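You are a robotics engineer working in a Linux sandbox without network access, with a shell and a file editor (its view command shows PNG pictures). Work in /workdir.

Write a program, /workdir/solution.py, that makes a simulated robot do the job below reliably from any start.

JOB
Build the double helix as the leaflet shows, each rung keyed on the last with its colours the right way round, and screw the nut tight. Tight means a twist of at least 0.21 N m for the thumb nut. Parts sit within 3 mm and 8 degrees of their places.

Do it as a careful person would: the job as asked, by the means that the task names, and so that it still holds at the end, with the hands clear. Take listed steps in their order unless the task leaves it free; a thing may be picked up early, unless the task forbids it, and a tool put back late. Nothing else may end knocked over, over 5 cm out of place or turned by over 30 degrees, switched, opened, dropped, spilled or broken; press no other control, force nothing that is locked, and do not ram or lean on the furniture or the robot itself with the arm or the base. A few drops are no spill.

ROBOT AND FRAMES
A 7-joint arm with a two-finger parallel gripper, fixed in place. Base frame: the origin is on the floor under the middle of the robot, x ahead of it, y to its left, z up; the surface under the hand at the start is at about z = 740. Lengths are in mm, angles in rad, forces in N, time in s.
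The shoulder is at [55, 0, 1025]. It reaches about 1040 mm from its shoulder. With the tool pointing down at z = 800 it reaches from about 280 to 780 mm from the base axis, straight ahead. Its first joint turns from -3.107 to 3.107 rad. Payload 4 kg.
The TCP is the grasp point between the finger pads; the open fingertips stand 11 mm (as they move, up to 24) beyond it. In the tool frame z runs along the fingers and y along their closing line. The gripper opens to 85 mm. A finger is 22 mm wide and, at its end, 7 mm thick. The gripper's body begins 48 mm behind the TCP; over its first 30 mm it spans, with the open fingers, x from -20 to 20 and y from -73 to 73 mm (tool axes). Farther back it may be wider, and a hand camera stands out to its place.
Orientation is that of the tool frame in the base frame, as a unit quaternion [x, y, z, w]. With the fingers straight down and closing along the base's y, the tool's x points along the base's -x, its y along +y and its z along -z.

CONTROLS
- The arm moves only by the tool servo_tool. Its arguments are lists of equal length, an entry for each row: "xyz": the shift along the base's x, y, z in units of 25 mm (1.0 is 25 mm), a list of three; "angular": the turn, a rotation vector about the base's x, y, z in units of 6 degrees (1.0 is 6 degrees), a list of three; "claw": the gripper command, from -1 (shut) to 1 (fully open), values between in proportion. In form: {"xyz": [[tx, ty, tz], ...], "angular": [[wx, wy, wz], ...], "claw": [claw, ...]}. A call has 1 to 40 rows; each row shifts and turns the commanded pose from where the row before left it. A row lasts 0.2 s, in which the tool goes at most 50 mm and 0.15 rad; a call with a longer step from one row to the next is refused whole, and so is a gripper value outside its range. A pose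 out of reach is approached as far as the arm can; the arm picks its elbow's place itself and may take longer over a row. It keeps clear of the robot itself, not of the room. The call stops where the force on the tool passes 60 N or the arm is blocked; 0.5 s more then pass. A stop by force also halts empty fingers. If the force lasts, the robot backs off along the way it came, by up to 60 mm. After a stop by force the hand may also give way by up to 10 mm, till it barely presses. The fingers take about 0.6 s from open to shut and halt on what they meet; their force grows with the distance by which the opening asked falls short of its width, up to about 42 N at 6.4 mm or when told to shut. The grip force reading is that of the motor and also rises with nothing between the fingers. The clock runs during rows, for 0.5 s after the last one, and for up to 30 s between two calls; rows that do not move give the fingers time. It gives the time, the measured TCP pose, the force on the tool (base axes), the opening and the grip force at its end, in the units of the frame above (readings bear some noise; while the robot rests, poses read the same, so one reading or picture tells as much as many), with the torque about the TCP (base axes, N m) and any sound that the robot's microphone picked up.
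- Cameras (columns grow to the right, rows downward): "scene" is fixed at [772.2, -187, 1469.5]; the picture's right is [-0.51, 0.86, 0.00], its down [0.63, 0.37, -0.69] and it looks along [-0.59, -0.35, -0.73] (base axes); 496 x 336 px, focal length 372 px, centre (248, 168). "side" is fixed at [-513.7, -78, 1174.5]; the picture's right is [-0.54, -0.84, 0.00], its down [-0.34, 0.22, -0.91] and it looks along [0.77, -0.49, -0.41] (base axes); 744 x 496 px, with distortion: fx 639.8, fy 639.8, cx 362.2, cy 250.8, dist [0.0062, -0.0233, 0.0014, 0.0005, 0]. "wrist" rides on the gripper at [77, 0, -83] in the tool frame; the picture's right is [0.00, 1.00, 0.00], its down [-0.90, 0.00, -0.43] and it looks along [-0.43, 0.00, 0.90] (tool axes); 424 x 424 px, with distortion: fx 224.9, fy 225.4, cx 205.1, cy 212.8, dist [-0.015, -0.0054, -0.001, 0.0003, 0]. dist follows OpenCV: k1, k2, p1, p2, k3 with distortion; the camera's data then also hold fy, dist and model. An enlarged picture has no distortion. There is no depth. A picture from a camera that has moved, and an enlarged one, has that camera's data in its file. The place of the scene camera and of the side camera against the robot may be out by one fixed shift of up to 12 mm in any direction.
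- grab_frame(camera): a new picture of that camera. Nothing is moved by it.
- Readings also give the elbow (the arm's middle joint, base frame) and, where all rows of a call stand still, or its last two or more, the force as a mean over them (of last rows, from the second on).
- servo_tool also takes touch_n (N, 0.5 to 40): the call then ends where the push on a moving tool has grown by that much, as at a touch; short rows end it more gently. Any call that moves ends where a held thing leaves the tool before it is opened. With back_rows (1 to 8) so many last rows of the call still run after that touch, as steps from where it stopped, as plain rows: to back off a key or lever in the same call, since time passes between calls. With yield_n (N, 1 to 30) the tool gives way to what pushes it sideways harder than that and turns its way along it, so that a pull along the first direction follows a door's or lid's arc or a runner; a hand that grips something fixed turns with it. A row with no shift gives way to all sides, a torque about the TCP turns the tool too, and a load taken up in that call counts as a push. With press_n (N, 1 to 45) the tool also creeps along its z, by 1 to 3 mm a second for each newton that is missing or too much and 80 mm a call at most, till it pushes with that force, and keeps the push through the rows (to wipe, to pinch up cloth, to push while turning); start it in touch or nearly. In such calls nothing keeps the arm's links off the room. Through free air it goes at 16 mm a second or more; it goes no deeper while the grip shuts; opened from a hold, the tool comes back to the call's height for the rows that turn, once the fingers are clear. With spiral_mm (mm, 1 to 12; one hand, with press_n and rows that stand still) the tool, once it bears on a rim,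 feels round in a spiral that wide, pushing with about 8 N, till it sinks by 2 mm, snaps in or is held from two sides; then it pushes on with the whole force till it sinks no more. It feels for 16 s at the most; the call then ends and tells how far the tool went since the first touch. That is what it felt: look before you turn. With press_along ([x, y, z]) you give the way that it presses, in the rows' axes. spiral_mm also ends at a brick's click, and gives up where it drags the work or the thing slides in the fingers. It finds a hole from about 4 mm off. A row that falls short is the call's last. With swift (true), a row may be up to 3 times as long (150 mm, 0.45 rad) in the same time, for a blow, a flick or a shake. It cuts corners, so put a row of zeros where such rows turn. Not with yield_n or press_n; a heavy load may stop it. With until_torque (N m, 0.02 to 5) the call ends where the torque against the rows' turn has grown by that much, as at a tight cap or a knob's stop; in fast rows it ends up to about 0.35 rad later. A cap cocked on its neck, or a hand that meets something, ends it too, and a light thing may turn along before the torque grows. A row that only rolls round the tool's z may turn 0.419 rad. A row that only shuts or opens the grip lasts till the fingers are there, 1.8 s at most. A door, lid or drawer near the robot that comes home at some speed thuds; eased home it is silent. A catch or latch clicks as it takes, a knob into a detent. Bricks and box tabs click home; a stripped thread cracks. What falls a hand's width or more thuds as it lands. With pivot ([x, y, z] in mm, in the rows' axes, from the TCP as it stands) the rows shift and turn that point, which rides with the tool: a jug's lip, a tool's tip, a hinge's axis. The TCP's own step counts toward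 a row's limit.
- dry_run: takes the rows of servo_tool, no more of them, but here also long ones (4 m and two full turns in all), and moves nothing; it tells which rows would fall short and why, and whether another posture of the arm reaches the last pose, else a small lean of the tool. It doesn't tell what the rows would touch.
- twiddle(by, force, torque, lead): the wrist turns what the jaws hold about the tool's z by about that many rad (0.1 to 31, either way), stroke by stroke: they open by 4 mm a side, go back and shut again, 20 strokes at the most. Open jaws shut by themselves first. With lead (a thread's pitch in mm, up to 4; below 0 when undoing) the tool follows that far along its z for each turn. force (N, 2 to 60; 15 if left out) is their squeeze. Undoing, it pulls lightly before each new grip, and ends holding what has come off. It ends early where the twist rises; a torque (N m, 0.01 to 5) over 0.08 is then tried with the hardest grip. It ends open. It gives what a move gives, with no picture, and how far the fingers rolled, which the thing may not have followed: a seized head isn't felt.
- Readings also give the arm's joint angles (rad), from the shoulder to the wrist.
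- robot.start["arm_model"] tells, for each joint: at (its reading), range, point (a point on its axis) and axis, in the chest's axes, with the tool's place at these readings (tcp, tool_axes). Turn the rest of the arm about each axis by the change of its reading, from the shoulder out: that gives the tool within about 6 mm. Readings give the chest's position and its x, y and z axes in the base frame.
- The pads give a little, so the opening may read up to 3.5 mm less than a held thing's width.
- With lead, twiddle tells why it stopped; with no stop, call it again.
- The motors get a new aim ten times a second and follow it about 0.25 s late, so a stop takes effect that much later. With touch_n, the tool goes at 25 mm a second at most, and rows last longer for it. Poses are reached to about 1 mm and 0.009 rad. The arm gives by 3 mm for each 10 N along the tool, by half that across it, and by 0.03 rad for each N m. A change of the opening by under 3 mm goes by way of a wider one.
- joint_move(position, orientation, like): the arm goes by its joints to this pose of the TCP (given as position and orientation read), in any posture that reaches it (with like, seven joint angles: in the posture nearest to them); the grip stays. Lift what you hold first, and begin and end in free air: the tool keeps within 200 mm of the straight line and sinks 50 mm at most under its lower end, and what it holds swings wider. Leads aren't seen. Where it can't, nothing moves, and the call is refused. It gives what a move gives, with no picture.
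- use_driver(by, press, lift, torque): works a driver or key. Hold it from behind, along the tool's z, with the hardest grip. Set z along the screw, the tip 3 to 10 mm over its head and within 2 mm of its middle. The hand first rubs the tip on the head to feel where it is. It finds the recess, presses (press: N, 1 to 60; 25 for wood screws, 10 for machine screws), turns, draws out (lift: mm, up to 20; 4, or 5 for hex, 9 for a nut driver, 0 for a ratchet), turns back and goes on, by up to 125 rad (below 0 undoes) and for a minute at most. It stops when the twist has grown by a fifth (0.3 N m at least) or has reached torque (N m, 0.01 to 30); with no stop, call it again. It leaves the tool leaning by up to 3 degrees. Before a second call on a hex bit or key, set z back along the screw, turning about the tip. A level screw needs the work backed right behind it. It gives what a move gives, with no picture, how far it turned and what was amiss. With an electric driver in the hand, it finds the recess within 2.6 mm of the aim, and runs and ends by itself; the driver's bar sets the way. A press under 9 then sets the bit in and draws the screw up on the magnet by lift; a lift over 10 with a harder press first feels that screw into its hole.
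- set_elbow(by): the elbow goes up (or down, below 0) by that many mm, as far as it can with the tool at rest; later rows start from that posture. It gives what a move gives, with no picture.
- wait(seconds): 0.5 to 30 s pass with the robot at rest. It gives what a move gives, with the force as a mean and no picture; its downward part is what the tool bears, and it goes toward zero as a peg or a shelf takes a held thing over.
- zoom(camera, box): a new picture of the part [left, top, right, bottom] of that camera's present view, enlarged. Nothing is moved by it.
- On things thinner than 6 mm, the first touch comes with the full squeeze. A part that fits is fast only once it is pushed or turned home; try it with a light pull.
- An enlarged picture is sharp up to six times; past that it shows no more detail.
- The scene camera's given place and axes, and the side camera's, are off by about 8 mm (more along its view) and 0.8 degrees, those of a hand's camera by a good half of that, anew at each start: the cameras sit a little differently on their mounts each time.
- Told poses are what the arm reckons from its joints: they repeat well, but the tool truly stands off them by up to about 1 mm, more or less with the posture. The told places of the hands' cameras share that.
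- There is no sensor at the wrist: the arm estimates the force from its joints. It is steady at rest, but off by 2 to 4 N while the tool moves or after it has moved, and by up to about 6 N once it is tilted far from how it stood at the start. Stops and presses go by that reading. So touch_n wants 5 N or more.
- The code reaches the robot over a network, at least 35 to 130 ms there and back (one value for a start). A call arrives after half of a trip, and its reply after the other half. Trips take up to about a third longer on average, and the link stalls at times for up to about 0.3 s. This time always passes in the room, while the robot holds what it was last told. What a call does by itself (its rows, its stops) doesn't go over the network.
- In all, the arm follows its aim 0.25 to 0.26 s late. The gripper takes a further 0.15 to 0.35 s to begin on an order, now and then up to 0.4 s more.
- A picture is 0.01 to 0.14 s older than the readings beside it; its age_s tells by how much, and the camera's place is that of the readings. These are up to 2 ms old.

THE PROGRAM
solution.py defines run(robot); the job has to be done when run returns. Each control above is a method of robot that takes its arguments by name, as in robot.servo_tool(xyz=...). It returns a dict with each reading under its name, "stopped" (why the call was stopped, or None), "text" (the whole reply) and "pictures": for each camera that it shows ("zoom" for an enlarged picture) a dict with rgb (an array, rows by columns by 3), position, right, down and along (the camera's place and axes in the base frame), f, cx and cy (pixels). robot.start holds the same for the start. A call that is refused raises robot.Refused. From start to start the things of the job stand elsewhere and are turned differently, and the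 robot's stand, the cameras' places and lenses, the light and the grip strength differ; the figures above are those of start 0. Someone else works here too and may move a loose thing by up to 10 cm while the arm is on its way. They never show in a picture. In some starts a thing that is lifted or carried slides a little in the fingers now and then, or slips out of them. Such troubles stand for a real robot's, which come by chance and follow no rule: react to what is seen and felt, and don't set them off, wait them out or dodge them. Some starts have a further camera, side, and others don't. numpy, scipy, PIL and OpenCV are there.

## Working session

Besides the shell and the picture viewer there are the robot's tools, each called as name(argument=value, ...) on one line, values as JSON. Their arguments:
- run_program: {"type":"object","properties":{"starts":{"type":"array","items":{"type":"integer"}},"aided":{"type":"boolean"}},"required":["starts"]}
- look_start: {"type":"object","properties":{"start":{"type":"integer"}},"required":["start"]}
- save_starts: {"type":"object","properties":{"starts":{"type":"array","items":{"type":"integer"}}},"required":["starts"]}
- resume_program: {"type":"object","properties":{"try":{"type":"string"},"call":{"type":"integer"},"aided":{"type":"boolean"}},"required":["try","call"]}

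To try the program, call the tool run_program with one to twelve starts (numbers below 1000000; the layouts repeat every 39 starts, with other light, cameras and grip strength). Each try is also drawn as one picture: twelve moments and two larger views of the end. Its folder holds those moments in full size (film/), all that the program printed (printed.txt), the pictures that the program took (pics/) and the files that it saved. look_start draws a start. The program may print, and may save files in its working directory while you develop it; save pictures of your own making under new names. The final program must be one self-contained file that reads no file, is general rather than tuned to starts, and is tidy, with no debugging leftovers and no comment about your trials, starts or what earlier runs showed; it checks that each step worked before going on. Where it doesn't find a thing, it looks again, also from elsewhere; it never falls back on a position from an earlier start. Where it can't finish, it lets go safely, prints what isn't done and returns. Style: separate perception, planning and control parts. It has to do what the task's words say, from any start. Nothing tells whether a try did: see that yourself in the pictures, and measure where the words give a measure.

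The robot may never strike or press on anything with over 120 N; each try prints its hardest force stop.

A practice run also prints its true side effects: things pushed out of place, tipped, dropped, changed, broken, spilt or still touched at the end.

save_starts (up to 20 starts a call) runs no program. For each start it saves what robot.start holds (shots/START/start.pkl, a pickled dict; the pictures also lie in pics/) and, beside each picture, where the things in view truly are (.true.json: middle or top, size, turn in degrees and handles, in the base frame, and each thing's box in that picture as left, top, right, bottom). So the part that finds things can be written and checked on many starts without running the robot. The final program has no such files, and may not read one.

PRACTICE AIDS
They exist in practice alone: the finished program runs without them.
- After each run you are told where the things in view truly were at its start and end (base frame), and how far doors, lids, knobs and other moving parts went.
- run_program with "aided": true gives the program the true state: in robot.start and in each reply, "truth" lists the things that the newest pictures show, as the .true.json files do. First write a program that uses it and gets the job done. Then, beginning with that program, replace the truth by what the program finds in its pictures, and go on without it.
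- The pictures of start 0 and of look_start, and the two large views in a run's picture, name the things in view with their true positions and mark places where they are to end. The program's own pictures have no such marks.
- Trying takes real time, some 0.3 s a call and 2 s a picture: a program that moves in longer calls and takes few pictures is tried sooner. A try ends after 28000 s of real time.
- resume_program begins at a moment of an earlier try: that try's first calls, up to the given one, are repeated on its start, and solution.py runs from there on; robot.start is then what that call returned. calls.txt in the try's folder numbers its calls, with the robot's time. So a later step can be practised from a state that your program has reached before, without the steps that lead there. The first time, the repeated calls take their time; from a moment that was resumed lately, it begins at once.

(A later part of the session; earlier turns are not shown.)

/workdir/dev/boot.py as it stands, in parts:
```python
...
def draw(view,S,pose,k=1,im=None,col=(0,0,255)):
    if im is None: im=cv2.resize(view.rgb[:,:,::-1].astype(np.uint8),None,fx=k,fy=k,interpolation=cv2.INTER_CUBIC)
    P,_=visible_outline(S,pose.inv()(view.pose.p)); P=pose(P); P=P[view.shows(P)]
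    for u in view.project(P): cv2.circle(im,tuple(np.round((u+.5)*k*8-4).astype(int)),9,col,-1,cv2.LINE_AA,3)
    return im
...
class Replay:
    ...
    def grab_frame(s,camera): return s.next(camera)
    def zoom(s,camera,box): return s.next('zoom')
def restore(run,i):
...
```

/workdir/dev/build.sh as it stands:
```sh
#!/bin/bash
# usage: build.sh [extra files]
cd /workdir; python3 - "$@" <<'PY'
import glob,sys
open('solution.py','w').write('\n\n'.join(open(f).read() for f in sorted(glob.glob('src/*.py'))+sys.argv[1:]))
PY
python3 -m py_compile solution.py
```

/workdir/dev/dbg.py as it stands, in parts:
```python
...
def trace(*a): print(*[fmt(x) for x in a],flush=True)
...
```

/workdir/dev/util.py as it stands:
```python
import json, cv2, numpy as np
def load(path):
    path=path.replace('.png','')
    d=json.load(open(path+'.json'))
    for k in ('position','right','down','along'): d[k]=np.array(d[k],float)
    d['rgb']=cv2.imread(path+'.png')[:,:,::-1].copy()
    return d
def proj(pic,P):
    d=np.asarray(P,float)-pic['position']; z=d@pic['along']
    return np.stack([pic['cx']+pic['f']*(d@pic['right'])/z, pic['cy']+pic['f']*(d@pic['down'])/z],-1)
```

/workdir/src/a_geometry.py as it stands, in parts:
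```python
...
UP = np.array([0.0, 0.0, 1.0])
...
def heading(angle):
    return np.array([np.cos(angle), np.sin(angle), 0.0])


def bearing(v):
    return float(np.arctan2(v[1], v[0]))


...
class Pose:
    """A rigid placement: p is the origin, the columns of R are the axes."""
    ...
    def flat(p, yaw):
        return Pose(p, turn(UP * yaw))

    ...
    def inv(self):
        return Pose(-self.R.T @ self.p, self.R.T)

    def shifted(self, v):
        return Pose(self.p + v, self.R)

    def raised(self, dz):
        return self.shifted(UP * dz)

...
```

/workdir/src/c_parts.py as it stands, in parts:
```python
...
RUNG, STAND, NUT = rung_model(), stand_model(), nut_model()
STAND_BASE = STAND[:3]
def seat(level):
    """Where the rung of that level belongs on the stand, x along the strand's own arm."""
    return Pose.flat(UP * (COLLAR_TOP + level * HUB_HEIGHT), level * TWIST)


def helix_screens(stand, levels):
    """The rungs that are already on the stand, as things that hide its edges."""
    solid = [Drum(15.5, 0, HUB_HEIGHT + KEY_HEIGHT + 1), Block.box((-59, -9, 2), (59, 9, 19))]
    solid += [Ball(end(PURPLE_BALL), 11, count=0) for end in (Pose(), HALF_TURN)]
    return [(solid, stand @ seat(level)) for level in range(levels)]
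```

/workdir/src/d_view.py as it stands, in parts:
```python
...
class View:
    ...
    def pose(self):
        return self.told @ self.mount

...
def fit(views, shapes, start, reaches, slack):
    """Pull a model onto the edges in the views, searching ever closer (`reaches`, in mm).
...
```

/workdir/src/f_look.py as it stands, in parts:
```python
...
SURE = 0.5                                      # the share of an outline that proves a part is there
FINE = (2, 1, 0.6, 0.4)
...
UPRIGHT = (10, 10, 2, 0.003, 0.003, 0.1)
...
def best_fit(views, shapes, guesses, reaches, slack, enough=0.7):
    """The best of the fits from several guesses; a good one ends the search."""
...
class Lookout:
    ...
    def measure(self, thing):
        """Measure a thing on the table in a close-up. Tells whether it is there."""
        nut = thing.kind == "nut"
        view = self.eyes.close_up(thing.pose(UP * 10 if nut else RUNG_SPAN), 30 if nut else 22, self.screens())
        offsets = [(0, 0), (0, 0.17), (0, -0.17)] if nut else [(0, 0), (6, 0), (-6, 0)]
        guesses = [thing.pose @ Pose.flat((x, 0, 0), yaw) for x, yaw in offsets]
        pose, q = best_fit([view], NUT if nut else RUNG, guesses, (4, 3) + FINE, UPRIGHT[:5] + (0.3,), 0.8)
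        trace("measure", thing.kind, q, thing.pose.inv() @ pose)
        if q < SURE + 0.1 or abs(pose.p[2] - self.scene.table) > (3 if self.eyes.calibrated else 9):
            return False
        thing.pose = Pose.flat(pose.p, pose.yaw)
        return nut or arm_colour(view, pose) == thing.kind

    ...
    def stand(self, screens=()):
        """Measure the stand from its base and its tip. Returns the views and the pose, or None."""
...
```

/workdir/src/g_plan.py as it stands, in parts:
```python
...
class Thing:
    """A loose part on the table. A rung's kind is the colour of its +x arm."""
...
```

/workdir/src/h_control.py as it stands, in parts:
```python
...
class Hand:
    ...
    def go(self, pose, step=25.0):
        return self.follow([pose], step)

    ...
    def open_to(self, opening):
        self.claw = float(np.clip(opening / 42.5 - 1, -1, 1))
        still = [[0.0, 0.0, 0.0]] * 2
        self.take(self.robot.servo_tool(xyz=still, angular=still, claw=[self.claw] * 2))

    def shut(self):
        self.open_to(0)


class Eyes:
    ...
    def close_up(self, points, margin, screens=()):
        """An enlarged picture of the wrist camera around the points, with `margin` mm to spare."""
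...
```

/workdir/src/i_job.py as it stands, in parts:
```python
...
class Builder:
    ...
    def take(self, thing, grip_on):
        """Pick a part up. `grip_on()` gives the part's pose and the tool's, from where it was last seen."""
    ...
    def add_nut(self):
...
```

run_program(starts=[0])

```text
start 0: the program crashed; ended at 560 s after 361 calls; force stops 0; side effects: none; picture: runs/012_start0/film.png
truly, at the start (base frame, mm): helix stand middle [178.0, -559.0, 847.0], turned -75.0 degrees; red and yellow rung middle [282.0, -351.0, 752.0], turned 82.0 degrees; green and blue rung middle [-152.0, -507.0, 752.0], turned -149.0 degrees; red and yellow rung middle [23.0, -546.0, 753.0], turned -89.0 degrees; green and blue rung middle [550.0, -512.0, 753.0], turned -75.0 degrees; green and blue rung middle [176.0, -363.0, 753.0], turned -20.0 degrees; red and yellow rung middle [311.0, -576.0, 753.0], turned 95.0 degrees; green and blue rung middle [18.0, -367.0, 753.0], turned 120.0 degrees; red and yellow rung middle [-46.0, -586.0, 753.0], turned -98.0 degrees; red and yellow rung middle [402.0, -553.0, 753.0], turned -86.0 degrees; green and blue rung middle [417.0, -370.0, 753.0], turned -81.0 degrees; thumb nut middle [375.0, -681.0, 749.0], turned 58.0 degrees; helix leaflet middle [68.0, -816.0, 873.0], turned 166.0 degrees
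truly, at the end (base frame, mm): helix stand middle [178.0, -560.0, 847.0], turned -75.0 degrees; red and yellow rung middle [178.0, -559.0, 812.0], turned 178.0 degrees; green and blue rung middle [177.0, -560.0, 846.0], turned -110.0 degrees; red and yellow rung middle [178.0, -560.0, 863.0], turned 105.0 degrees; green and blue rung middle [177.0, -560.0, 829.0], turned -146.0 degrees; green and blue rung middle [178.0, -560.0, 880.0], turned 141.0 degrees; red and yellow rung middle [178.0, -560.0, 914.0], turned -147.0 degrees; green and blue rung middle [178.0, -560.0, 795.0], turned -38.0 degrees; red and yellow rung middle [178.0, -560.0, 897.0], turned -2.0 degrees; red and yellow rung middle [178.0, -560.0, 778.0], turned -74.0 degrees; green and blue rung middle [177.0, -560.0, 931.0], turned 70.0 degrees; thumb nut middle [375.0, -681.0, 749.0], turned 58.0 degrees; helix leaflet middle [68.0, -816.0, 873.0], turned 166.0 degrees; short thermometer middle [738.0, -671.0, 848.0], turned 180.0 degrees; drilled block middle [735.0, -640.0, 762.0], turned 180.0 degrees; short thermometer middle [735.0, -607.0, 848.0], turned 180.0 degrees
 o13.9 j[-1.7  0.9 -0.4  0.9 -0.   1.5 -1.1]   0.29
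#88 on_rod on rod 0.84 <0.4 0.1 0.1|-0.1 0.0 0.2>
level 9 green True <416.9 -370.5 740.3|0.0 0.0 -81.1>
travel True t517 <421.9 -403.2 824.4|-0.3 19.6 -81.4> e[-0.1 -0.1  0.4] F[-0.7, 0.6, 3.2] o29.5 j[-1.1  1.1 -0.5  1.   0.3  1.4 -0.7]   [639.66 1.42 0.98 -0.43]
#89 neighbours #90 measure measure green 0.92 <0.4 0.1 0.3|0.0 0.1 0.0>
shut t522 <422.4 -402.7 769.9|0.2 19.8 -80.7> e[-0.3  0.3  0.6] F[-1.1, -0.2, 2.9] o13.9 j[-1.1  1.1 -0.5  1.1  0.3  1.3 -0.7]  
#91 held held 0.92 <-20.8 -0.2 39.1|-0.3 19.8 0.1>
travel True t534 <190.0 -529.1 1029.0|0.5 19.9 69.5> e[ 0.4 -0.3  0.5] F[0.6, 0.1, -1.2] o13.9 j[-1.8  0.6 -1.1  1.4  0.9  1.3  1.9]   [548.81 1.03 0.82 2.30]
#92 held held 0.85 <-20.3 -0.3 38.8|-0.2 19.8 0.1>
#93 stand stand 0.77 0.82 <177.7 -559.1 739.7|0.1 0.0 -74.6>
#94 held held 0.90 <-20.2 -0.1 38.9|-0.4 19.7 0.1>
over tip t539 <189.0 -528.8 986.7|0.5 19.9 69.5> e[0.  0.2 0.1] F[-0.3, -0.4, 0.5] o13.9 j[-1.8  0.7 -1.1  1.5  0.9  1.2  1.8]   <0.4 0.2 0.3|0.0 0.1 -0.1>
slide t542 <188.8 -528.9 956.2|0.6 19.8 69.6> e[-0.1  0.4 -0.3] F[-0.3, 0.2, 0.1] o13.9 j[-1.8  0.7 -1.   1.6  1.   1.1  1.7]   186.74
#95 held held 0.84 <-20.5 -0.1 38.5|-0.4 19.8 0.1>
#96 held held 0.85 <-20.2 -0.1 38.8|-0.3 19.8 0.1>
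seat t545 <189.0 -529.5 948.2|0.3 20.1 69.5> e[-0.  -0.2  2.2] F[-0.2, -0.1, 3.6] o13.9 j[-1.8  0.7 -1.   1.6  1.   1.1  1.7]   -0.04
#97 on_rod on rod 0.85 <-0.6 -0.4 -0.3|0.3 0.2 0.3>
travel True t560 <372.0 -671.9 824.0|-0.3 -11.5 -76.6> e[-0.4 -0.4  0. ] F[0.9, 0.4, 0.2] o47.5 j[-1.3  1.2 -0.6  0.7  0.6  1.2 -0.5]   [688.28 1.11 0.89 -0.24]
#98 neighbours #99 measure measure nut 0.53 <0.5 -3.3 0.7|-0.0 0.0 -0.6>
Traceback (most recent call last):
  File "solution.py", line 1589, in run
    Builder(robot).build()
    ~~~~~~~~~~~~~~~~~~~~^^
  File "solution.py", line 1585, in build
    self.add_nut()
    ~~~~~~~~~~~~^^
  File "solution.py", line 1564, in add_nut
    while not self.take_nut(nut):
              ~~~~~~~~~~~~~^^^^^
  File "solution.py", line 1556, in take_nut
    self.take(nut, grip_on)
    ~~~~~~~~~^^^^^^^^^^^^^^
  File "solution.py", line 1405, in take
    raise Setback(f"the {thing.name} is not where it was seen")
<run_path>.Setback: the nut is not where it was seen
```

```bash
cd /workdir/dev && grep -c . ../runs/012_start0/printed.txt; grep -E "False|!!|missed|mount|leaflet" ../runs/012_start0/printed.txt | cut -c1-250; cat > t1.py <<'E'
from boot import *
look,name,args=restore('012',99)
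t=args[0]; v=look.eyes.close_up(t.pose.p,30)
ims=[]
for g in (t.pose,t.pose.shifted((0,-4,0))):
    for yaw in (0,.17,-.17):
        p,q=fit([v],NUT,g@Pose.flat((0,0,0),yaw),(4,3)+FINE,UPRIGHT[:5]+(.3,)); trace(p,q); ims.append(draw(v,NUT,p,1.4))
cv2.imwrite('a.png',np.vstack([np.hstack(ims[:3]),np.hstack(ims[3:])]))
E
python3 t1.py
```

```text
191
leaflet 0.76 <96.4 -709.9 740.0|0.0 0.0 165.9>
mount <-3.2 -5.0 2.2|0.2 0.2 0.4> [0.18 0.2  0.37] <177.6 -559.3 740.1|0.0 0.0 -74.7> [0.24 0.20 0.24 0.23 0.24]
leaflet 0.75 <93.4 -713.9 740.1|0.0 0.0 165.9>
<374.0 -675.7 740.7|-0.0 0.0 -0.6> 0.43
<373.6 -677.9 742.0|-0.0 0.0 -2.4> 0.53
<374.5 -677.5 740.5|-0.0 -0.0 -2.7> 0.46
<375.2 -680.7 740.6|0.0 0.0 -1.9> 0.93
<375.2 -680.7 740.6|0.0 0.0 -1.9> 0.93
<375.2 -680.7 740.6|0.0 0.0 -1.9> 0.93
```

View /workdir/dev/a.png

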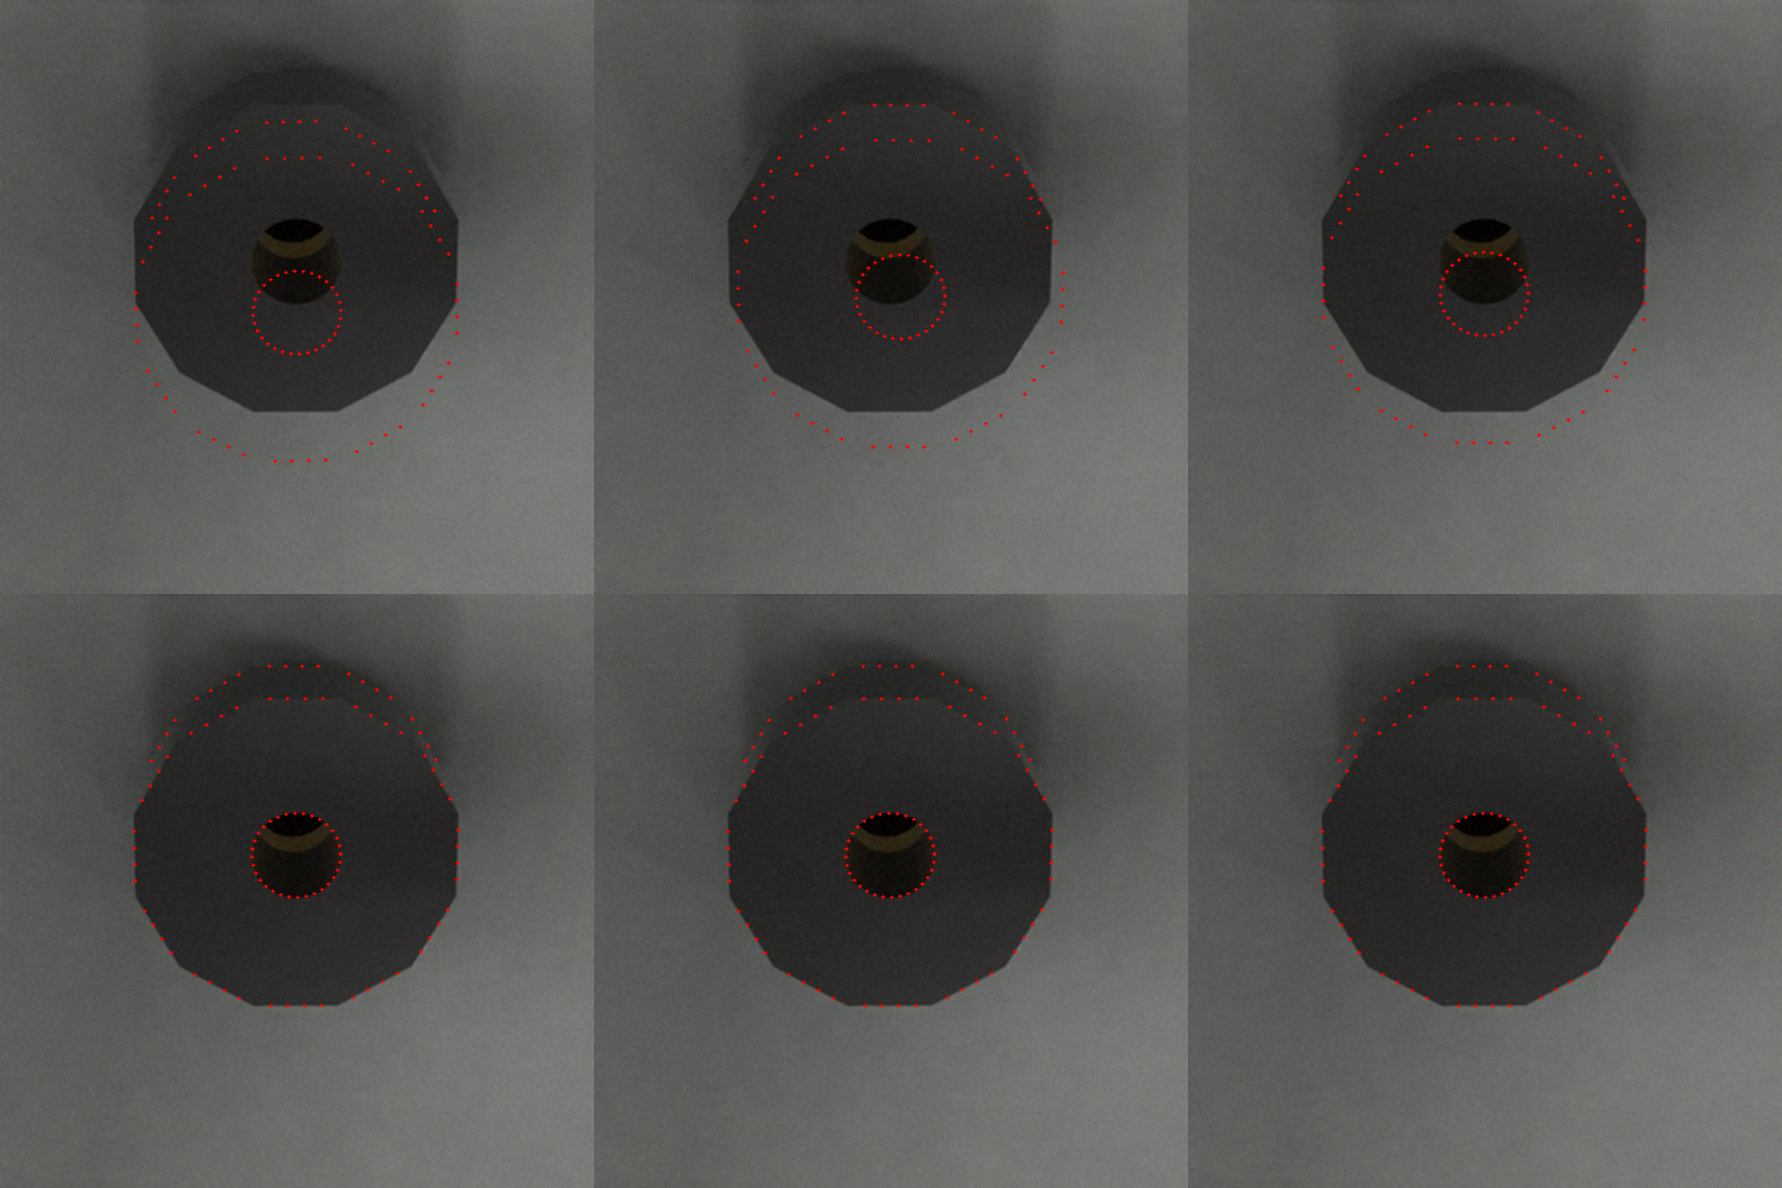

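```bash
cd /workdir && python3 - <<'E'
p='src/f_look.py'; s=open(p).read()
s=s.replace('''        offsets = [(0, 0), (0, 0.17), (0, -0.17)] if nut else [(0, 0), (6, 0), (-6, 0)]
        guesses = [thing.pose @ Pose.flat((x, 0, 0), yaw) for x, yaw in offsets]
''','''        guesses = [thing.pose @ Pose.flat(r * heading(a), 0.17 * nut * k)
                   for k, (r, a) in enumerate([(0, 0)] + [(r, a * np.pi / 3) for r in (5, 10) for a in range(6)])]
''')
s=s.replace("if q < SURE + 0.1 or abs","if q < (0.68 if nut else 0.6) or abs")
open(p,'w').write(s)
E
cat > dev/mkresume.py <<'E'
# usage: mkresume.py run snap  -> dev/state.py with restore_into(builder)
import sys,glob,pickle,base64
sn=pickle.load(open(glob.glob(f'/workdir/runs/{sys.argv[1]}*/snaps.pkl')[0],'rb'))[int(sys.argv[2])]
open('/workdir/dev/state.py','w').write('''
import base64
SN=pickle.loads(base64.b64decode(%r))
def dec(x):
    k=x[0]
    if k=='P': return Pose(x[1],x[2])
    if k=='T': return Thing(x[1],dec(x[2]))
    if k=='L': return [dec(y) for y in x[1]]
    return x[1]
def resumed(robot):
    if 'wrist' not in robot.start.get('pictures',{}): robot.start.setdefault('pictures',{}).update(robot.grab_frame(camera='wrist')['pictures'])
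    w=robot.wait(seconds=0.5)
    for k in w:
        if k!='pictures': robot.start.setdefault(k,w[k])
    if 'arm_model' not in robot.start: robot.start['arm_model']=%r
    b=Builder(robot); sc=b.scene
    for k in ('stand','leaflet','things'): setattr(sc,k,dec(SN[k]))
    sc.table,sc.levels=SN['table'],SN['levels']
    for k in ('spread','ground'): setattr(sc,k,None if SN[k] is None else ConvexHull(SN[k]))
    b.eyes.mount,b.eyes.calibrated=dec(SN['mount']),SN['cal']
    b.hand.claw=-1 if robot.start['gripper_force']>10 else b.hand.opening/42.5-1
    b.middle=bearing(sc.stand.p-b.reach.shoulder)
    return b
'''%(base64.b64encode(pickle.dumps(sn)),pickle.load(open('/workdir/shots/0/start.pkl','rb'))['arm_model']))
E
python3 dev/mkresume.py 012 99; cat > dev/x3.py <<'E'
def run(robot):
    print(list(robot.start))
    b=resumed(robot); b.add_nut()
    robot.zoom(camera='side',box=[365,130,415,180])
E
dev/build.sh dev/dbg.py dev/state.py dev/x3.py; tail -4 runs/012_start0/calls.txt
```

```text
358 558.6 s servo_tool
359 559.9 s wait
360 560.0 s grab_frame
361 560.1 s zoom
```

resume_program(try="012_start0", call=359)

```text
start 0: the program ran to its end; ended at 609 s after 43 calls; force stops 0; side effects: hx nut is still touched; picture: runs/013_start0/film.png
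truly, at the start (base frame, mm): helix stand middle [178.0, -559.0, 847.0], turned -75.0 degrees; red and yellow rung middle [282.0, -351.0, 752.0], turned 82.0 degrees; green and blue rung middle [-152.0, -507.0, 752.0], turned -149.0 degrees; red and yellow rung middle [23.0, -546.0, 753.0], turned -89.0 degrees; green and blue rung middle [550.0, -512.0, 753.0], turned -75.0 degrees; green and blue rung middle [176.0, -363.0, 753.0], turned -20.0 degrees; red and yellow rung middle [311.0, -576.0, 753.0], turned 95.0 degrees; green and blue rung middle [18.0, -367.0, 753.0], turned 120.0 degrees; red and yellow rung middle [-46.0, -586.0, 753.0], turned -98.0 degrees; red and yellow rung middle [402.0, -553.0, 753.0], turned -86.0 degrees; green and blue rung middle [417.0, -370.0, 753.0], turned -81.0 degrees; thumb nut middle [375.0, -681.0, 749.0], turned 58.0 degrees; helix leaflet middle [68.0, -816.0, 873.0], turned 166.0 degrees
truly, at the end (base frame, mm): helix stand middle [178.0, -560.0, 847.0], turned -75.0 degrees; red and yellow rung middle [178.0, -559.0, 812.0], turned 178.0 degrees; green and blue rung middle [177.0, -560.0, 846.0], turned -110.0 degrees; red and yellow rung middle [178.0, -560.0, 863.0], turned 105.0 degrees; green and blue rung middle [177.0, -560.0, 829.0], turned -147.0 degrees; green and blue rung middle [178.0, -560.0, 880.0], turned 141.0 degrees; red and yellow rung middle [178.0, -560.0, 914.0], turned -147.0 degrees; green and blue rung middle [178.0, -560.0, 795.0], turned -39.0 degrees; red and yellow rung middle [178.0, -560.0, 897.0], turned -2.0 degrees; red and yellow rung middle [178.0, -560.0, 778.0], turned -74.0 degrees; green and blue rung middle [177.0, -560.0, 931.0], turned 70.0 degrees; thumb nut middle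 [178.0, -560.0, 957.0], turned -4.0 degrees; helix leaflet middle [68.0, -816.0, 873.0], turned 166.0 degrees
['stopped', 'text', 'time', 'position', 'orientation', 'force', 'mean force', 'ft_torque', 'opening', 'gripper_force', 'joint angles', 'elbow', 'chest position', 'chest axes', 'pictures', 'arm_model']
travel True t565 <372.8 -671.4 824.0|0.2 -11.4 -76.7> e[0.4 0.1 0. ] F[-0.8, 0.0, -0.4] o47.5 j[-1.3  1.2 -0.6  0.7  0.6  1.2 -0.5]   [688.29 1.11 0.89 -0.24]
#0 neighbours #1 measure measure nut 0.92 <2.4 -6.1 -0.9|-0.0 0.0 59.7>
shut t570 <374.7 -677.7 768.2|-0.2 -11.5 -77.1> e[0.1 0.  0.1] F[-0.8, 0.1, -0.2] o31.9 j[-1.3  1.3 -0.5  0.7  0.6  1.1 -0.5]  
#2 held held 0.96 <-2.4 0.1 28.0|8.3 8.3 -134.6>
travel True t577 <339.3 -517.6 803.3|-0.3 -11.6 -134.9> e[-0.5 -0.5  0.3] F[0.2, -1.1, -0.4] o31.9 j[-1.1  0.9 -0.3  1.3  0.5  1.  -1.7]   [579.36 0.90 0.76 -1.55]
#3 held held 1.00 <-2.4 0.1 27.9|8.2 8.2 -134.6>
travel True t588 <337.4 -519.5 820.4|0.1 0.2 -75.0> e[ 0.  -0.2 -0.5] F[-0.4, 0.7, 1.2] o47.5 j[-1.4  1.  -0.7  1.2  0.6  1.1 -0.6]   [598.26 1.02 0.85 -0.23]
#4 neighbours #5 measure measure nut 0.98 <0.3 -0.1 0.5|0.0 -0.0 0.3>
shut t594 <337.7 -519.3 766.7|-0.4 -0.3 -75.0> e[0.  0.1 0.3] F[-1.6, -0.2, 1.0] o30.8 j[-1.4  1.  -0.6  1.3  0.6  1.  -0.6]  
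#6 held held 1.00 <0.1 -0.0 26.4|0.5 -0.2 -75.1>
travel True t603 <177.2 -558.6 1026.1|0.0 -0.7 -78.4> e[-0.1  0.4  1. ] F[0.1, 0.2, 0.3] o30.8 j[-1.7  0.7 -0.7  1.   0.5  1.5 -0.3]   [647.17 1.48 1.00 0.00]
#7 held held 1.00 <-0.3 -0.2 26.3|0.6 -0.3 -74.9>
#8 stand stand 0.91 0.81 <177.7 -559.0 740.5|0.0 0.1 -74.6>
#9 held held 1.00 <-0.0 0.0 26.3|0.4 -0.2 -74.8>
over tip t607 <177.3 -558.8 983.8|0.0 -0.6 -77.9> e[-0.1  0.2  0. ] F[-1.3, 0.0, 0.8] o30.8 j[-1.7  0.8 -0.7  1.1  0.5  1.4 -0.3]   <-0.4 0.4 0.0|-0.1 0.0 -0.0>
#10 held held 1.00 <-0.1 -0.2 26.8|0.9 -0.1 -73.7>
nut on tip t609 <177.5 -559.3 974.2|-0.2 -0.7 -77.9> e[-0.1 -0.   1.4] F[-1.5, -0.1, 4.2] o30.8 j[-1.7  0.8 -0.7  1.1  0.5  1.4 -0.3]   206.98 <177.7 -559.4 740.5|0.0 0.0 -74.6> <-0.1 -0.2 26.8|0.9 -0.1 -73.7> <-3.2 -5.0 2.2|0.2 0.2 0.4>
```

```bash
cd /workdir && tail -3 runs/013_start0/calls.txt; python3 dev/mkresume.py 013 10; cat > dev/x3.py <<'E'
def run(robot):
    b=resumed(robot); hand=b.hand
    def look():
        v=b.eyes.close_up(b.scene.stand(UP*210),30)
        z=(hand.pose@Pose((0,0,26.8))).p[2]
        p,q=best_fit([v],NUT,[Pose.flat((*b.scene.stand.p[:2],z+dz),y) for dz in (0,-2,2) for y in (0,.17,-.17)],(3,)+FINE,(1,1,10,.03,.03,.3),.9)
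        trace('nut',q,b.scene.stand.inv()@p)
    for by in (6,31,12):
        r=robot.twiddle(by=by,force=15,torque=0.3,lead=1.25); hand.take(r,True); trace(hand,[(k,r[k]) for k in r if k not in ('text','time','position','orientation','force','joint angles','elbow','chest position','chest axes','pictures')]); look()
E
dev/build.sh dev/dbg.py dev/state.py dev/x3.py
```

```text
400 609.2 s servo_tool
401 609.3 s zoom
402 609.4 s zoom
```

resume_program(try="013_start0", call=400)

```text
start 0: the program ran to its end; ended at 769 s after 8 calls; force stops 0; side effects: none; picture: runs/014_start0/film.png
truly, at the start (base frame, mm): helix stand middle [178.0, -559.0, 847.0], turned -75.0 degrees; red and yellow rung middle [282.0, -351.0, 752.0], turned 82.0 degrees; green and blue rung middle [-152.0, -507.0, 752.0], turned -149.0 degrees; red and yellow rung middle [23.0, -546.0, 753.0], turned -89.0 degrees; green and blue rung middle [550.0, -512.0, 753.0], turned -75.0 degrees; green and blue rung middle [176.0, -363.0, 753.0], turned -20.0 degrees; red and yellow rung middle [311.0, -576.0, 753.0], turned 95.0 degrees; green and blue rung middle [18.0, -367.0, 753.0], turned 120.0 degrees; red and yellow rung middle [-46.0, -586.0, 753.0], turned -98.0 degrees; red and yellow rung middle [402.0, -553.0, 753.0], turned -86.0 degrees; green and blue rung middle [417.0, -370.0, 753.0], turned -81.0 degrees; thumb nut middle [375.0, -681.0, 749.0], turned 58.0 degrees; helix leaflet middle [68.0, -816.0, 873.0], turned 166.0 degrees
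truly, at the end (base frame, mm): helix stand middle [178.0, -559.0, 847.0], turned -75.0 degrees; red and yellow rung middle [178.0, -559.0, 812.0], turned 178.0 degrees; green and blue rung middle [177.0, -560.0, 846.0], turned -111.0 degrees; red and yellow rung middle [178.0, -560.0, 863.0], turned 105.0 degrees; green and blue rung middle [177.0, -560.0, 829.0], turned -147.0 degrees; green and blue rung middle [178.0, -560.0, 880.0], turned 141.0 degrees; red and yellow rung middle [178.0, -560.0, 914.0], turned -147.0 degrees; green and blue rung middle [178.0, -560.0, 795.0], turned -39.0 degrees; red and yellow rung middle [178.0, -560.0, 897.0], turned -3.0 degrees; red and yellow rung middle [178.0, -560.0, 778.0], turned -74.0 degrees; green and blue rung middle [178.0, -560.0, 931.0], turned 70.0 degrees; thumb nut middle [178.0, -559.0, 950.0], turned -153.0 degrees; helix leaflet middle [68.0, -816.0, 873.0], turned 166.0 degrees
t643 <177.3 -559.3 972.7|0.3 -0.9 -61.8> e[0. 0. 0.] F[-1.0, 0.8, 0.8] o45.6 j[-1.5  0.7 -0.3  1.1  0.2  1.3  0.2]  ['fingers rolled: 6.004', 'strokes: 4'] [[stopped None] [mean force [-1.13 0.56 0.96]] [ft_torque [-0.03 -0.15 0.23]] [opening 45.60] [gripper_force 0.00] [fingers rolled 6.00] [strokes 4]]
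nut 0.98 <0.2 -0.1 205.7|0.1 -0.0 80.8>
t709 <178.0 -559.6 971.1|-0.4 0.7 107.4> e[0. 0. 0.] F[0.0, 1.0, 1.1] o44.4 j[-0.9  0.8  0.9  1.2 -0.6  1.4 -2.6]  ['fingers rolled: 15.882', 'strokes: 6'] [[stopped None] [mean force [-0.51 0.67 0.96]] [ft_torque [-0.10 -0.01 0.20]] [opening 44.40] [gripper_force 0.00] [fingers rolled 15.88] [strokes 6]]
nut 0.96 <-0.5 -0.0 202.5|-0.0 0.1 69.2>
t768 <178.1 -559.4 969.5|0.6 0.8 140.2> e[0. 0. 0.] F[-0.6, 0.2, 1.5] o44.9 j[-1.   0.8  0.8  1.2 -0.5  1.4 -2.1]  ['fingers rolled: 12.008', 'strokes: 5'] [[stopped None] [mean force [-0.12 0.61 1.01]] [ft_torque [-0.14 -0.28 0.07]] [opening 44.90] [gripper_force 0.00] [fingers rolled 12.01] [strokes 5]]
nut 0.98 <-0.2 -0.1 200.1|-0.1 0.0 71.9>
```

```bash
cd /workdir && tail -3 runs/014_start0/calls.txt; cat > dev/x3.py <<'E'
def run(robot):
    b=resumed(robot); hand=b.hand
    def look():
        v=b.eyes.close_up(b.scene.stand(UP*210),30)
        z=(hand.pose@Pose((0,0,26.8))).p[2]
        p,q=best_fit([v],NUT,[Pose.flat((*b.scene.stand.p[:2],z+dz),y) for dz in (0,-2,2) for y in (0,.17,-.17)],(3,)+FINE,(1,1,10,.03,.03,.3),.9)
        trace('nut',q,b.scene.stand.inv()@p)
        v=b.eyes.close_up(b.scene.stand(UP*190),70)
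        p,q=best_fit([v],RUNG,[b.scene.stand@seat(9)@Pose.flat((0,0,0),y) for y in sorted(np.arange(-1.5,1.6,.1),key=abs)],(3,)+FINE,(1,1,1,.03,.03,.3),.6)
        trace('top',q,(b.scene.stand@seat(9)).inv()@p)
    for by in (3,3):
        r=robot.twiddle(by=by,force=15,torque=0.3,lead=1.25); hand.take(r,True); trace(hand,[(k,r[k]) for k in r if k not in ('text','time','position','orientation','force','joint angles','elbow','chest position','chest axes','pictures')]); look()
E
dev/build.sh dev/dbg.py dev/state.py dev/x3.py
```

```text
406 709.0 s zoom
407 768.4 s twiddle
408 768.5 s zoom
```

resume_program(try="014_start0", call=407)

```text
start 0: the program ran to its end; ended at 817 s after 8 calls; force stops 0; side effects: none; picture: runs/015_start0/film.png
truly, at the start (base frame, mm): helix stand middle [178.0, -559.0, 847.0], turned -75.0 degrees; red and yellow rung middle [282.0, -351.0, 752.0], turned 82.0 degrees; green and blue rung middle [-152.0, -507.0, 752.0], turned -149.0 degrees; red and yellow rung middle [23.0, -546.0, 753.0], turned -89.0 degrees; green and blue rung middle [550.0, -512.0, 753.0], turned -75.0 degrees; green and blue rung middle [176.0, -363.0, 753.0], turned -20.0 degrees; red and yellow rung middle [311.0, -576.0, 753.0], turned 95.0 degrees; green and blue rung middle [18.0, -367.0, 753.0], turned 120.0 degrees; red and yellow rung middle [-46.0, -586.0, 753.0], turned -98.0 degrees; red and yellow rung middle [402.0, -553.0, 753.0], turned -86.0 degrees; green and blue rung middle [417.0, -370.0, 753.0], turned -81.0 degrees; thumb nut middle [375.0, -681.0, 749.0], turned 58.0 degrees; helix leaflet middle [68.0, -816.0, 873.0], turned 166.0 degrees
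truly, at the end (base frame, mm): helix stand middle [178.0, -559.0, 847.0], turned -75.0 degrees; red and yellow rung middle [178.0, -559.0, 812.0], turned 178.0 degrees; green and blue rung middle [177.0, -560.0, 846.0], turned -110.0 degrees; red and yellow rung middle [178.0, -560.0, 863.0], turned 105.0 degrees; green and blue rung middle [177.0, -560.0, 829.0], turned -146.0 degrees; green and blue rung middle [178.0, -560.0, 880.0], turned 141.0 degrees; red and yellow rung middle [178.0, -560.0, 914.0], turned -147.0 degrees; green and blue rung middle [178.0, -560.0, 795.0], turned -38.0 degrees; red and yellow rung middle [178.0, -560.0, 897.0], turned -3.0 degrees; red and yellow rung middle [178.0, -560.0, 778.0], turned -74.0 degrees; green and blue rung middle [178.0, -560.0, 931.0], turned 69.0 degrees; thumb nut middle [178.0, -559.0, 949.0], turned -37.0 degrees; helix leaflet middle [68.0, -816.0, 873.0], turned 166.0 degrees
t794 <177.7 -558.9 968.9|1.8 0.9 148.1> e[0. 0. 0.] F[0.3, 0.6, 0.0] o44.9 j[-1.   0.7  0.8  1.2 -0.5  1.4 -2. ]  ['fingers rolled: 3.002', 'strokes: 3'] [[stopped None] [mean force [0.64 0.62 0.38]] [ft_torque [-0.15 -0.02 0.18]] [opening 44.90] [gripper_force 0.00] [fingers rolled 3.00] [strokes 3]]
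nut 0.95 <-0.2 -0.1 199.5|-0.2 -0.1 79.4>
top 0.62 <0.4 0.1 -0.0|0.5 -0.4 0.1>
!! t817 <177.5 -559.8 970.1|0.4 -1.8 -103.7> e[0. 0. 0.] F[-1.0, -0.1, 0.0] o44.9 j[-1.2  0.7  0.4  1.2 -0.2  1.3 -0.3] the twist at the wrist rose to the torque asked for ['fingers rolled: 1.187', 'strokes: 3']
t817 <177.5 -559.8 970.1|0.4 -1.8 -103.7> e[0. 0. 0.] F[-1.0, -0.1, 0.0] o44.9 j[-1.2  0.7  0.4  1.2 -0.2  1.3 -0.3] the twist at the wrist rose to the torque asked for ['fingers rolled: 1.187', 'strokes: 3'] [[stopped the twist at the wrist rose to the torque asked for] [mean force [-0.82 0.18 0.31]] [ft_torque [0.08 -0.27 0.20]] [opening 44.90] [gripper_force 0.00] [fingers rolled 1.19] [strokes 3]]
nut 0.96 <-0.0 -0.1 199.4|0.1 -0.2 67.8>
top 0.65 <0.4 -0.2 -0.4|-0.7 -0.1 -0.0>
```

```bash
cd /workdir && tail -3 runs/015_start0/calls.txt; cat > dev/x3.py <<'E'
def run(robot):
    b=resumed(robot); hand=b.hand
    def tz():
        return np.mean([robot.wait(seconds=.5)['ft_torque'][2] for _ in range(2)])
    def look(top):
        v=b.eyes.close_up(b.scene.stand(UP*210),30)
        p,q=best_fit([v],NUT,[Pose.flat(b.scene.stand.p+UP*199.5,y) for y in (0,.17,-.17)],(3,)+FINE,(1,1,10,.03,.03,.3),.9)
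        out=['nut',q,np.degrees(p.yaw)%30]
        if top:
            v=b.eyes.close_up(b.scene.stand(UP*10),85,helix_screens(b.scene.stand,10))
            p,q=fit([v],STAND_BASE,b.scene.stand,(5,3)+FINE,UPRIGHT[:5]+(.5,)); out+=['stand',q,p]
        return out
    trace(tz(),look(1))
    hand.shut(); trace('shut',hand,tz(),look(0))
    for k in range(24):
        hand.go(hand.aim@Pose.flat((0,0,0),.03)); trace(k,np.degrees(hand.pose.yaw),hand.opening,tz(),look(k%6==5) if k%2 else '')
    hand.open_to(45); trace(tz(),look(1))
E
dev/build.sh dev/dbg.py dev/state.py dev/x3.py
```

```text
413 816.7 s twiddle
414 816.8 s zoom
415 816.9 s zoom
```

resume_program(try="015_start0", call=413)

```text
start 0: the program ran to its end; ended at 903 s after 103 calls; force stops 0; side effects: none; picture: runs/016_start0/film.png
truly, at the start (base frame, mm): helix stand middle [178.0, -559.0, 847.0], turned -75.0 degrees; red and yellow rung middle [282.0, -351.0, 752.0], turned 82.0 degrees; green and blue rung middle [-152.0, -507.0, 752.0], turned -149.0 degrees; red and yellow rung middle [23.0, -546.0, 753.0], turned -89.0 degrees; green and blue rung middle [550.0, -512.0, 753.0], turned -75.0 degrees; green and blue rung middle [176.0, -363.0, 753.0], turned -20.0 degrees; red and yellow rung middle [311.0, -576.0, 753.0], turned 95.0 degrees; green and blue rung middle [18.0, -367.0, 753.0], turned 120.0 degrees; red and yellow rung middle [-46.0, -586.0, 753.0], turned -98.0 degrees; red and yellow rung middle [402.0, -553.0, 753.0], turned -86.0 degrees; green and blue rung middle [417.0, -370.0, 753.0], turned -81.0 degrees; thumb nut middle [375.0, -681.0, 749.0], turned 58.0 degrees; helix leaflet middle [68.0, -816.0, 873.0], turned 166.0 degrees
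truly, at the end (base frame, mm): helix stand middle [179.0, -560.0, 847.0], turned -93.0 degrees; red and yellow rung middle [179.0, -560.0, 812.0], turned 159.0 degrees; green and blue rung middle [178.0, -560.0, 846.0], turned -130.0 degrees; red and yellow rung middle [178.0, -560.0, 863.0], turned 86.0 degrees; green and blue rung middle [178.0, -560.0, 829.0], turned -165.0 degrees; green and blue rung middle [178.0, -560.0, 880.0], turned 122.0 degrees; red and yellow rung middle [179.0, -560.0, 914.0], turned -166.0 degrees; green and blue rung middle [179.0, -560.0, 795.0], turned -57.0 degrees; red and yellow rung middle [179.0, -560.0, 897.0], turned -22.0 degrees; red and yellow rung middle [179.0, -560.0, 778.0], turned -93.0 degrees; green and blue rung middle [179.0, -560.0, 931.0], turned 50.0 degrees; thumb nut middle [179.0, -560.0, 949.0], turned -74.0 degrees; helix leaflet middle [68.0, -816.0, 873.0], turned 166.0 degrees
!! t817 <177.4 -559.8 970.1|0.4 -1.8 -103.7> e[0. 0. 0.] F[-1.0, -0.1, 0.0] o44.9 j[-1.2  0.7  0.4  1.2 -0.2  1.3 -0.3] the twist at the wrist rose to the torque asked for ['fingers rolled: 1.187', 'strokes: 3']
0.16 [nut 0.97 23.15 stand 0.96 <177.6 -559.2 739.9|0.1 0.1 -74.9>]
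shut t822 <177.4 -559.8 970.1|0.4 -1.8 -103.7> e[0. 0. 0.] F[-0.6, 1.4, 1.2] o29.5 j[-1.2  0.7  0.4  1.2 -0.2  1.3 -0.3]   0.12 [nut 1.00 23.62]
0 -104.39 29.50 0.42 
1 -106.10 29.50 0.43 [nut 0.99 21.32]
2 -107.66 29.50 0.50 
3 -109.48 29.50 0.53 [nut 0.95 18.55]
4 -111.04 29.50 0.59 
5 -112.69 29.50 0.58 [nut 0.98 15.73 stand 0.95 <177.5 -559.1 739.7|0.1 0.1 -75.0>]
6 -114.34 29.50 0.54 
7 -116.41 30.00 0.57 [nut 0.94 12.43]
8 -117.75 30.00 0.52 
9 -119.85 30.00 0.72 [nut 0.92 9.05]
10 -121.44 30.00 0.53 
11 -123.55 30.00 0.37 [nut 0.93 5.84 stand 0.98 <178.8 -558.4 739.3|0.1 0.1 -78.5>]
12 -124.93 30.00 0.39 
13 -126.62 30.00 0.27 [nut 0.94 2.16]
14 -129.19 30.00 0.27 
15 -130.72 30.00 0.42 [nut 0.92 28.73]
16 -132.11 30.00 0.62 
17 -133.85 30.00 0.54 [nut 0.92 25.42 stand 0.77 <174.9 -558.8 739.8|0.1 0.0 -74.3>]
18 -135.86 30.00 0.48 
19 -137.30 30.00 0.57 [nut 0.96 22.22]
20 -139.26 30.00 0.38 
21 -140.24 30.00 0.60 [nut 0.94 19.75]
22 -142.45 30.00 0.57 
23 -144.12 30.00 0.47 [nut 0.99 16.49 stand 0.81 <178.5 -559.7 739.4|0.1 0.0 -75.1>]
0.19 [nut 0.98 16.06 stand 0.76 <178.5 -559.7 739.3|0.1 0.0 -73.6>]
```

```bash
cd /workdir && cat > dev/x3.py <<'E'
def run(robot):
    b=resumed(robot); hand=b.hand
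    def tz(n=2):
        return [robot.wait(seconds=.5)['ft_torque'][2] for _ in range(n)]
    def look():
        v=b.eyes.close_up(b.scene.stand(UP*210),30)
        p,q=best_fit([v],NUT,[Pose.flat(b.scene.stand.p+UP*199.5,y) for y in (0,.17,-.17)],(3,)+FINE,(1,1,10,.03,.03,.3),.9)
        return ['nut',q,b.scene.stand.inv()@p,np.degrees(p.yaw)%30]
    r=robot.twiddle(by=8,force=15,torque=0.08,lead=1.25); hand.take(r,True); trace(hand,look())
    trace('rest',tz(6))
    hand.go(hand.aim@Pose.flat((0,0,0),-.3)); trace('back',tz(4))
    for k in range(4):
        hand.go(hand.aim@Pose.flat((0,0,0),.03)); trace('free',hand.reply['ft_torque'][2],tz())
    hand.shut(); trace('shut',hand,tz(),look())
    hand.go(hand.aim.raised(-3)); trace('press',hand,tz())
    for k in range(22):
        hand.go(hand.aim@Pose.flat((0,0,0),.03)); trace(k,np.degrees(hand.pose.yaw),hand.reply['force'],hand.reply['ft_torque'][2],tz(),look()[-1] if k%3==2 else '')
    hand.open_to(45); trace(tz(),look())
E
dev/build.sh dev/dbg.py dev/state.py dev/x3.py
```

```text
(no output)
```

resume_program(try="014_start0", call=407)

```text
start 0: the program ran to its end; ended at 901 s after 111 calls; force stops 0; side effects: none; picture: runs/017_start0/film.png
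truly, at the start (base frame, mm): helix stand middle [178.0, -559.0, 847.0], turned -75.0 degrees; red and yellow rung middle [282.0, -351.0, 752.0], turned 82.0 degrees; green and blue rung middle [-152.0, -507.0, 752.0], turned -149.0 degrees; red and yellow rung middle [23.0, -546.0, 753.0], turned -89.0 degrees; green and blue rung middle [550.0, -512.0, 753.0], turned -75.0 degrees; green and blue rung middle [176.0, -363.0, 753.0], turned -20.0 degrees; red and yellow rung middle [311.0, -576.0, 753.0], turned 95.0 degrees; green and blue rung middle [18.0, -367.0, 753.0], turned 120.0 degrees; red and yellow rung middle [-46.0, -586.0, 753.0], turned -98.0 degrees; red and yellow rung middle [402.0, -553.0, 753.0], turned -86.0 degrees; green and blue rung middle [417.0, -370.0, 753.0], turned -81.0 degrees; thumb nut middle [375.0, -681.0, 749.0], turned 58.0 degrees; helix leaflet middle [68.0, -816.0, 873.0], turned 166.0 degrees
truly, at the end (base frame, mm): helix stand middle [178.0, -560.0, 847.0], turned -75.0 degrees; red and yellow rung middle [178.0, -559.0, 812.0], turned 177.0 degrees; green and blue rung middle [177.0, -560.0, 846.0], turned -111.0 degrees; red and yellow rung middle [178.0, -560.0, 863.0], turned 105.0 degrees; green and blue rung middle [177.0, -560.0, 829.0], turned -147.0 degrees; green and blue rung middle [178.0, -560.0, 880.0], turned 141.0 degrees; red and yellow rung middle [178.0, -560.0, 914.0], turned -148.0 degrees; green and blue rung middle [178.0, -560.0, 795.0], turned -39.0 degrees; red and yellow rung middle [178.0, -560.0, 897.0], turned -3.0 degrees; red and yellow rung middle [178.0, -560.0, 778.0], turned -75.0 degrees; green and blue rung middle [178.0, -560.0, 931.0], turned 68.0 degrees; thumb nut middle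 [178.0, -560.0, 949.0], turned -33.0 degrees; helix leaflet middle [68.0, -816.0, 873.0], turned 166.0 degrees
!! t799 <177.8 -559.0 968.6|1.8 0.5 171.7> e[0. 0. 0.] F[-0.4, -0.6, 0.7] o44.4 j[-1.   0.7  0.7  1.2 -0.5  1.4 -1.6] the twist at the wrist rose to the torque asked for ['fingers rolled: 3.176', 'strokes: 3']
t799 <177.8 -559.0 968.6|1.8 0.5 171.7> e[0. 0. 0.] F[-0.4, -0.6, 0.7] o44.4 j[-1.   0.7  0.7  1.2 -0.5  1.4 -1.6] the twist at the wrist rose to the torque asked for ['fingers rolled: 3.176', 'strokes: 3'] [nut 0.98 <-0.2 -0.2 199.4|0.0 -0.1 73.8> 29.19]
rest [0.12 0.10 0.16 0.16 0.19 0.22]
back [0.20 0.22 0.24 0.23]
free 0.18 [0.24 0.28]
free 0.17 [0.19 0.21]
free 0.25 [0.22 0.16]
free 0.28 [0.30 0.34]
shut t825 <177.8 -558.9 969.1|2.2 0.1 -177.9> e[0.  0.1 0.5] F[-1.0, 0.2, 0.0] o31.9 j[-1.   0.7  0.7  1.2 -0.4  1.3 -1.4]   [0.28 0.20] [nut 1.00 <-0.1 -0.1 199.6|0.1 -0.2 73.6> 29.01]
press t828 <177.8 -558.9 969.1|2.2 0.1 -177.9> e[0. 0. 0.] F[-0.1, 0.5, 4.8] o31.9 j[-1.   0.7  0.7  1.2 -0.4  1.3 -1.4]   [0.21 0.18]
0 -179.43 [-0.40 1.40 6.20] 0.31 [0.33 0.36] 
1 179.09 [-0.90 1.20 5.50] 0.34 [0.37 0.32] 
2 177.25 [-0.50 1.40 5.40] 0.40 [0.31 0.30] 24.13
3 175.76 [-0.10 2.00 4.80] 0.37 [0.39 0.44] 
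4 173.93 [-0.50 1.80 5.60] 0.35 [0.31 0.24] 
5 172.44 [0.40 1.80 6.60] 0.36 [0.27 0.25] 18.88
6 170.37 [-0.30 1.60 4.80] 0.26 [0.18 0.11] 
7 168.99 [-0.70 2.40 5.90] 0.34 [0.20 0.19] 
8 167.15 [0.30 1.10 5.30] 0.50 [0.39 0.33] 13.88
9 165.53 [-0.40 1.30 6.10] 0.57 [0.40 0.37] 
10 163.80 [0.10 0.90 4.80] 0.40 [0.37 0.35] 
11 162.18 [-0.80 1.00 5.00] 0.41 [0.25 0.22] 8.55
12 160.67 [-0.40 0.40 5.80] 0.56 [0.30 0.23] 
13 158.81 [0.00 0.20 5.10] 0.51 [0.42 0.38] 
14 157.06 [-0.90 1.30 4.60] 0.40 [0.23 0.27] 3.80
15 155.42 [0.00 0.80 4.30] 0.75 [0.51 0.42] 
16 153.64 [1.00 1.70 5.40] 0.53 [0.49 0.44] 
17 151.89 [-0.90 1.10 5.20] 0.63 [0.36 0.39] 29.15
18 150.22 [0.40 1.00 3.90] 0.68 [0.41 0.27] 
19 148.44 [0.10 2.20 5.90] 0.46 [0.29 0.19] 
20 146.66 [0.00 3.70 4.90] 0.39 [0.41 0.40] 27.61
21 144.85 [-0.80 1.10 4.80] 0.51 [0.45 0.44] 
[0.13 0.17] [nut 0.94 <-0.3 0.1 199.5|0.0 -0.1 72.2> 27.63]
```

```bash
cd /workdir && cat > dev/x3.py <<'E'
def run(robot):
    b=resumed(robot); hand=b.hand
    def look():
        v=b.eyes.close_up(b.scene.stand(UP*210),30)
        p,q=best_fit([v],NUT,[Pose.flat(b.scene.stand.p+UP*199.5,y) for y in (0,.17,-.17)],(3,)+FINE,(1,1,10,.03,.03,.3),.9)
        out=['nut',q,b.scene.stand.inv()@p,np.degrees(p.yaw)%30]
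        v=b.eyes.close_up(b.scene.stand(UP*190),70,[(NUT,p)])
        p,q=best_fit([v],RUNG,[b.scene.stand@seat(9)@Pose.flat((0,0,0),y) for y in sorted(np.arange(-.6,.3,.07),key=abs)],(3,)+FINE,(1,1,1,.03,.03,.3),.7)
        return out+['top',q,(b.scene.stand@seat(9)).inv()@p]
    trace(look())
    for k,t in enumerate((.3,.3,.38,.38,.45,.45)):
        r=robot.twiddle(by=.3,force=40,torque=t,lead=1.25); hand.take(r,True); trace(t,r['time'],hand.pose,r['stopped'],r['fingers rolled'],r['strokes'],look())
E
dev/build.sh dev/dbg.py dev/state.py dev/x3.py
```

```text
(no output)
```

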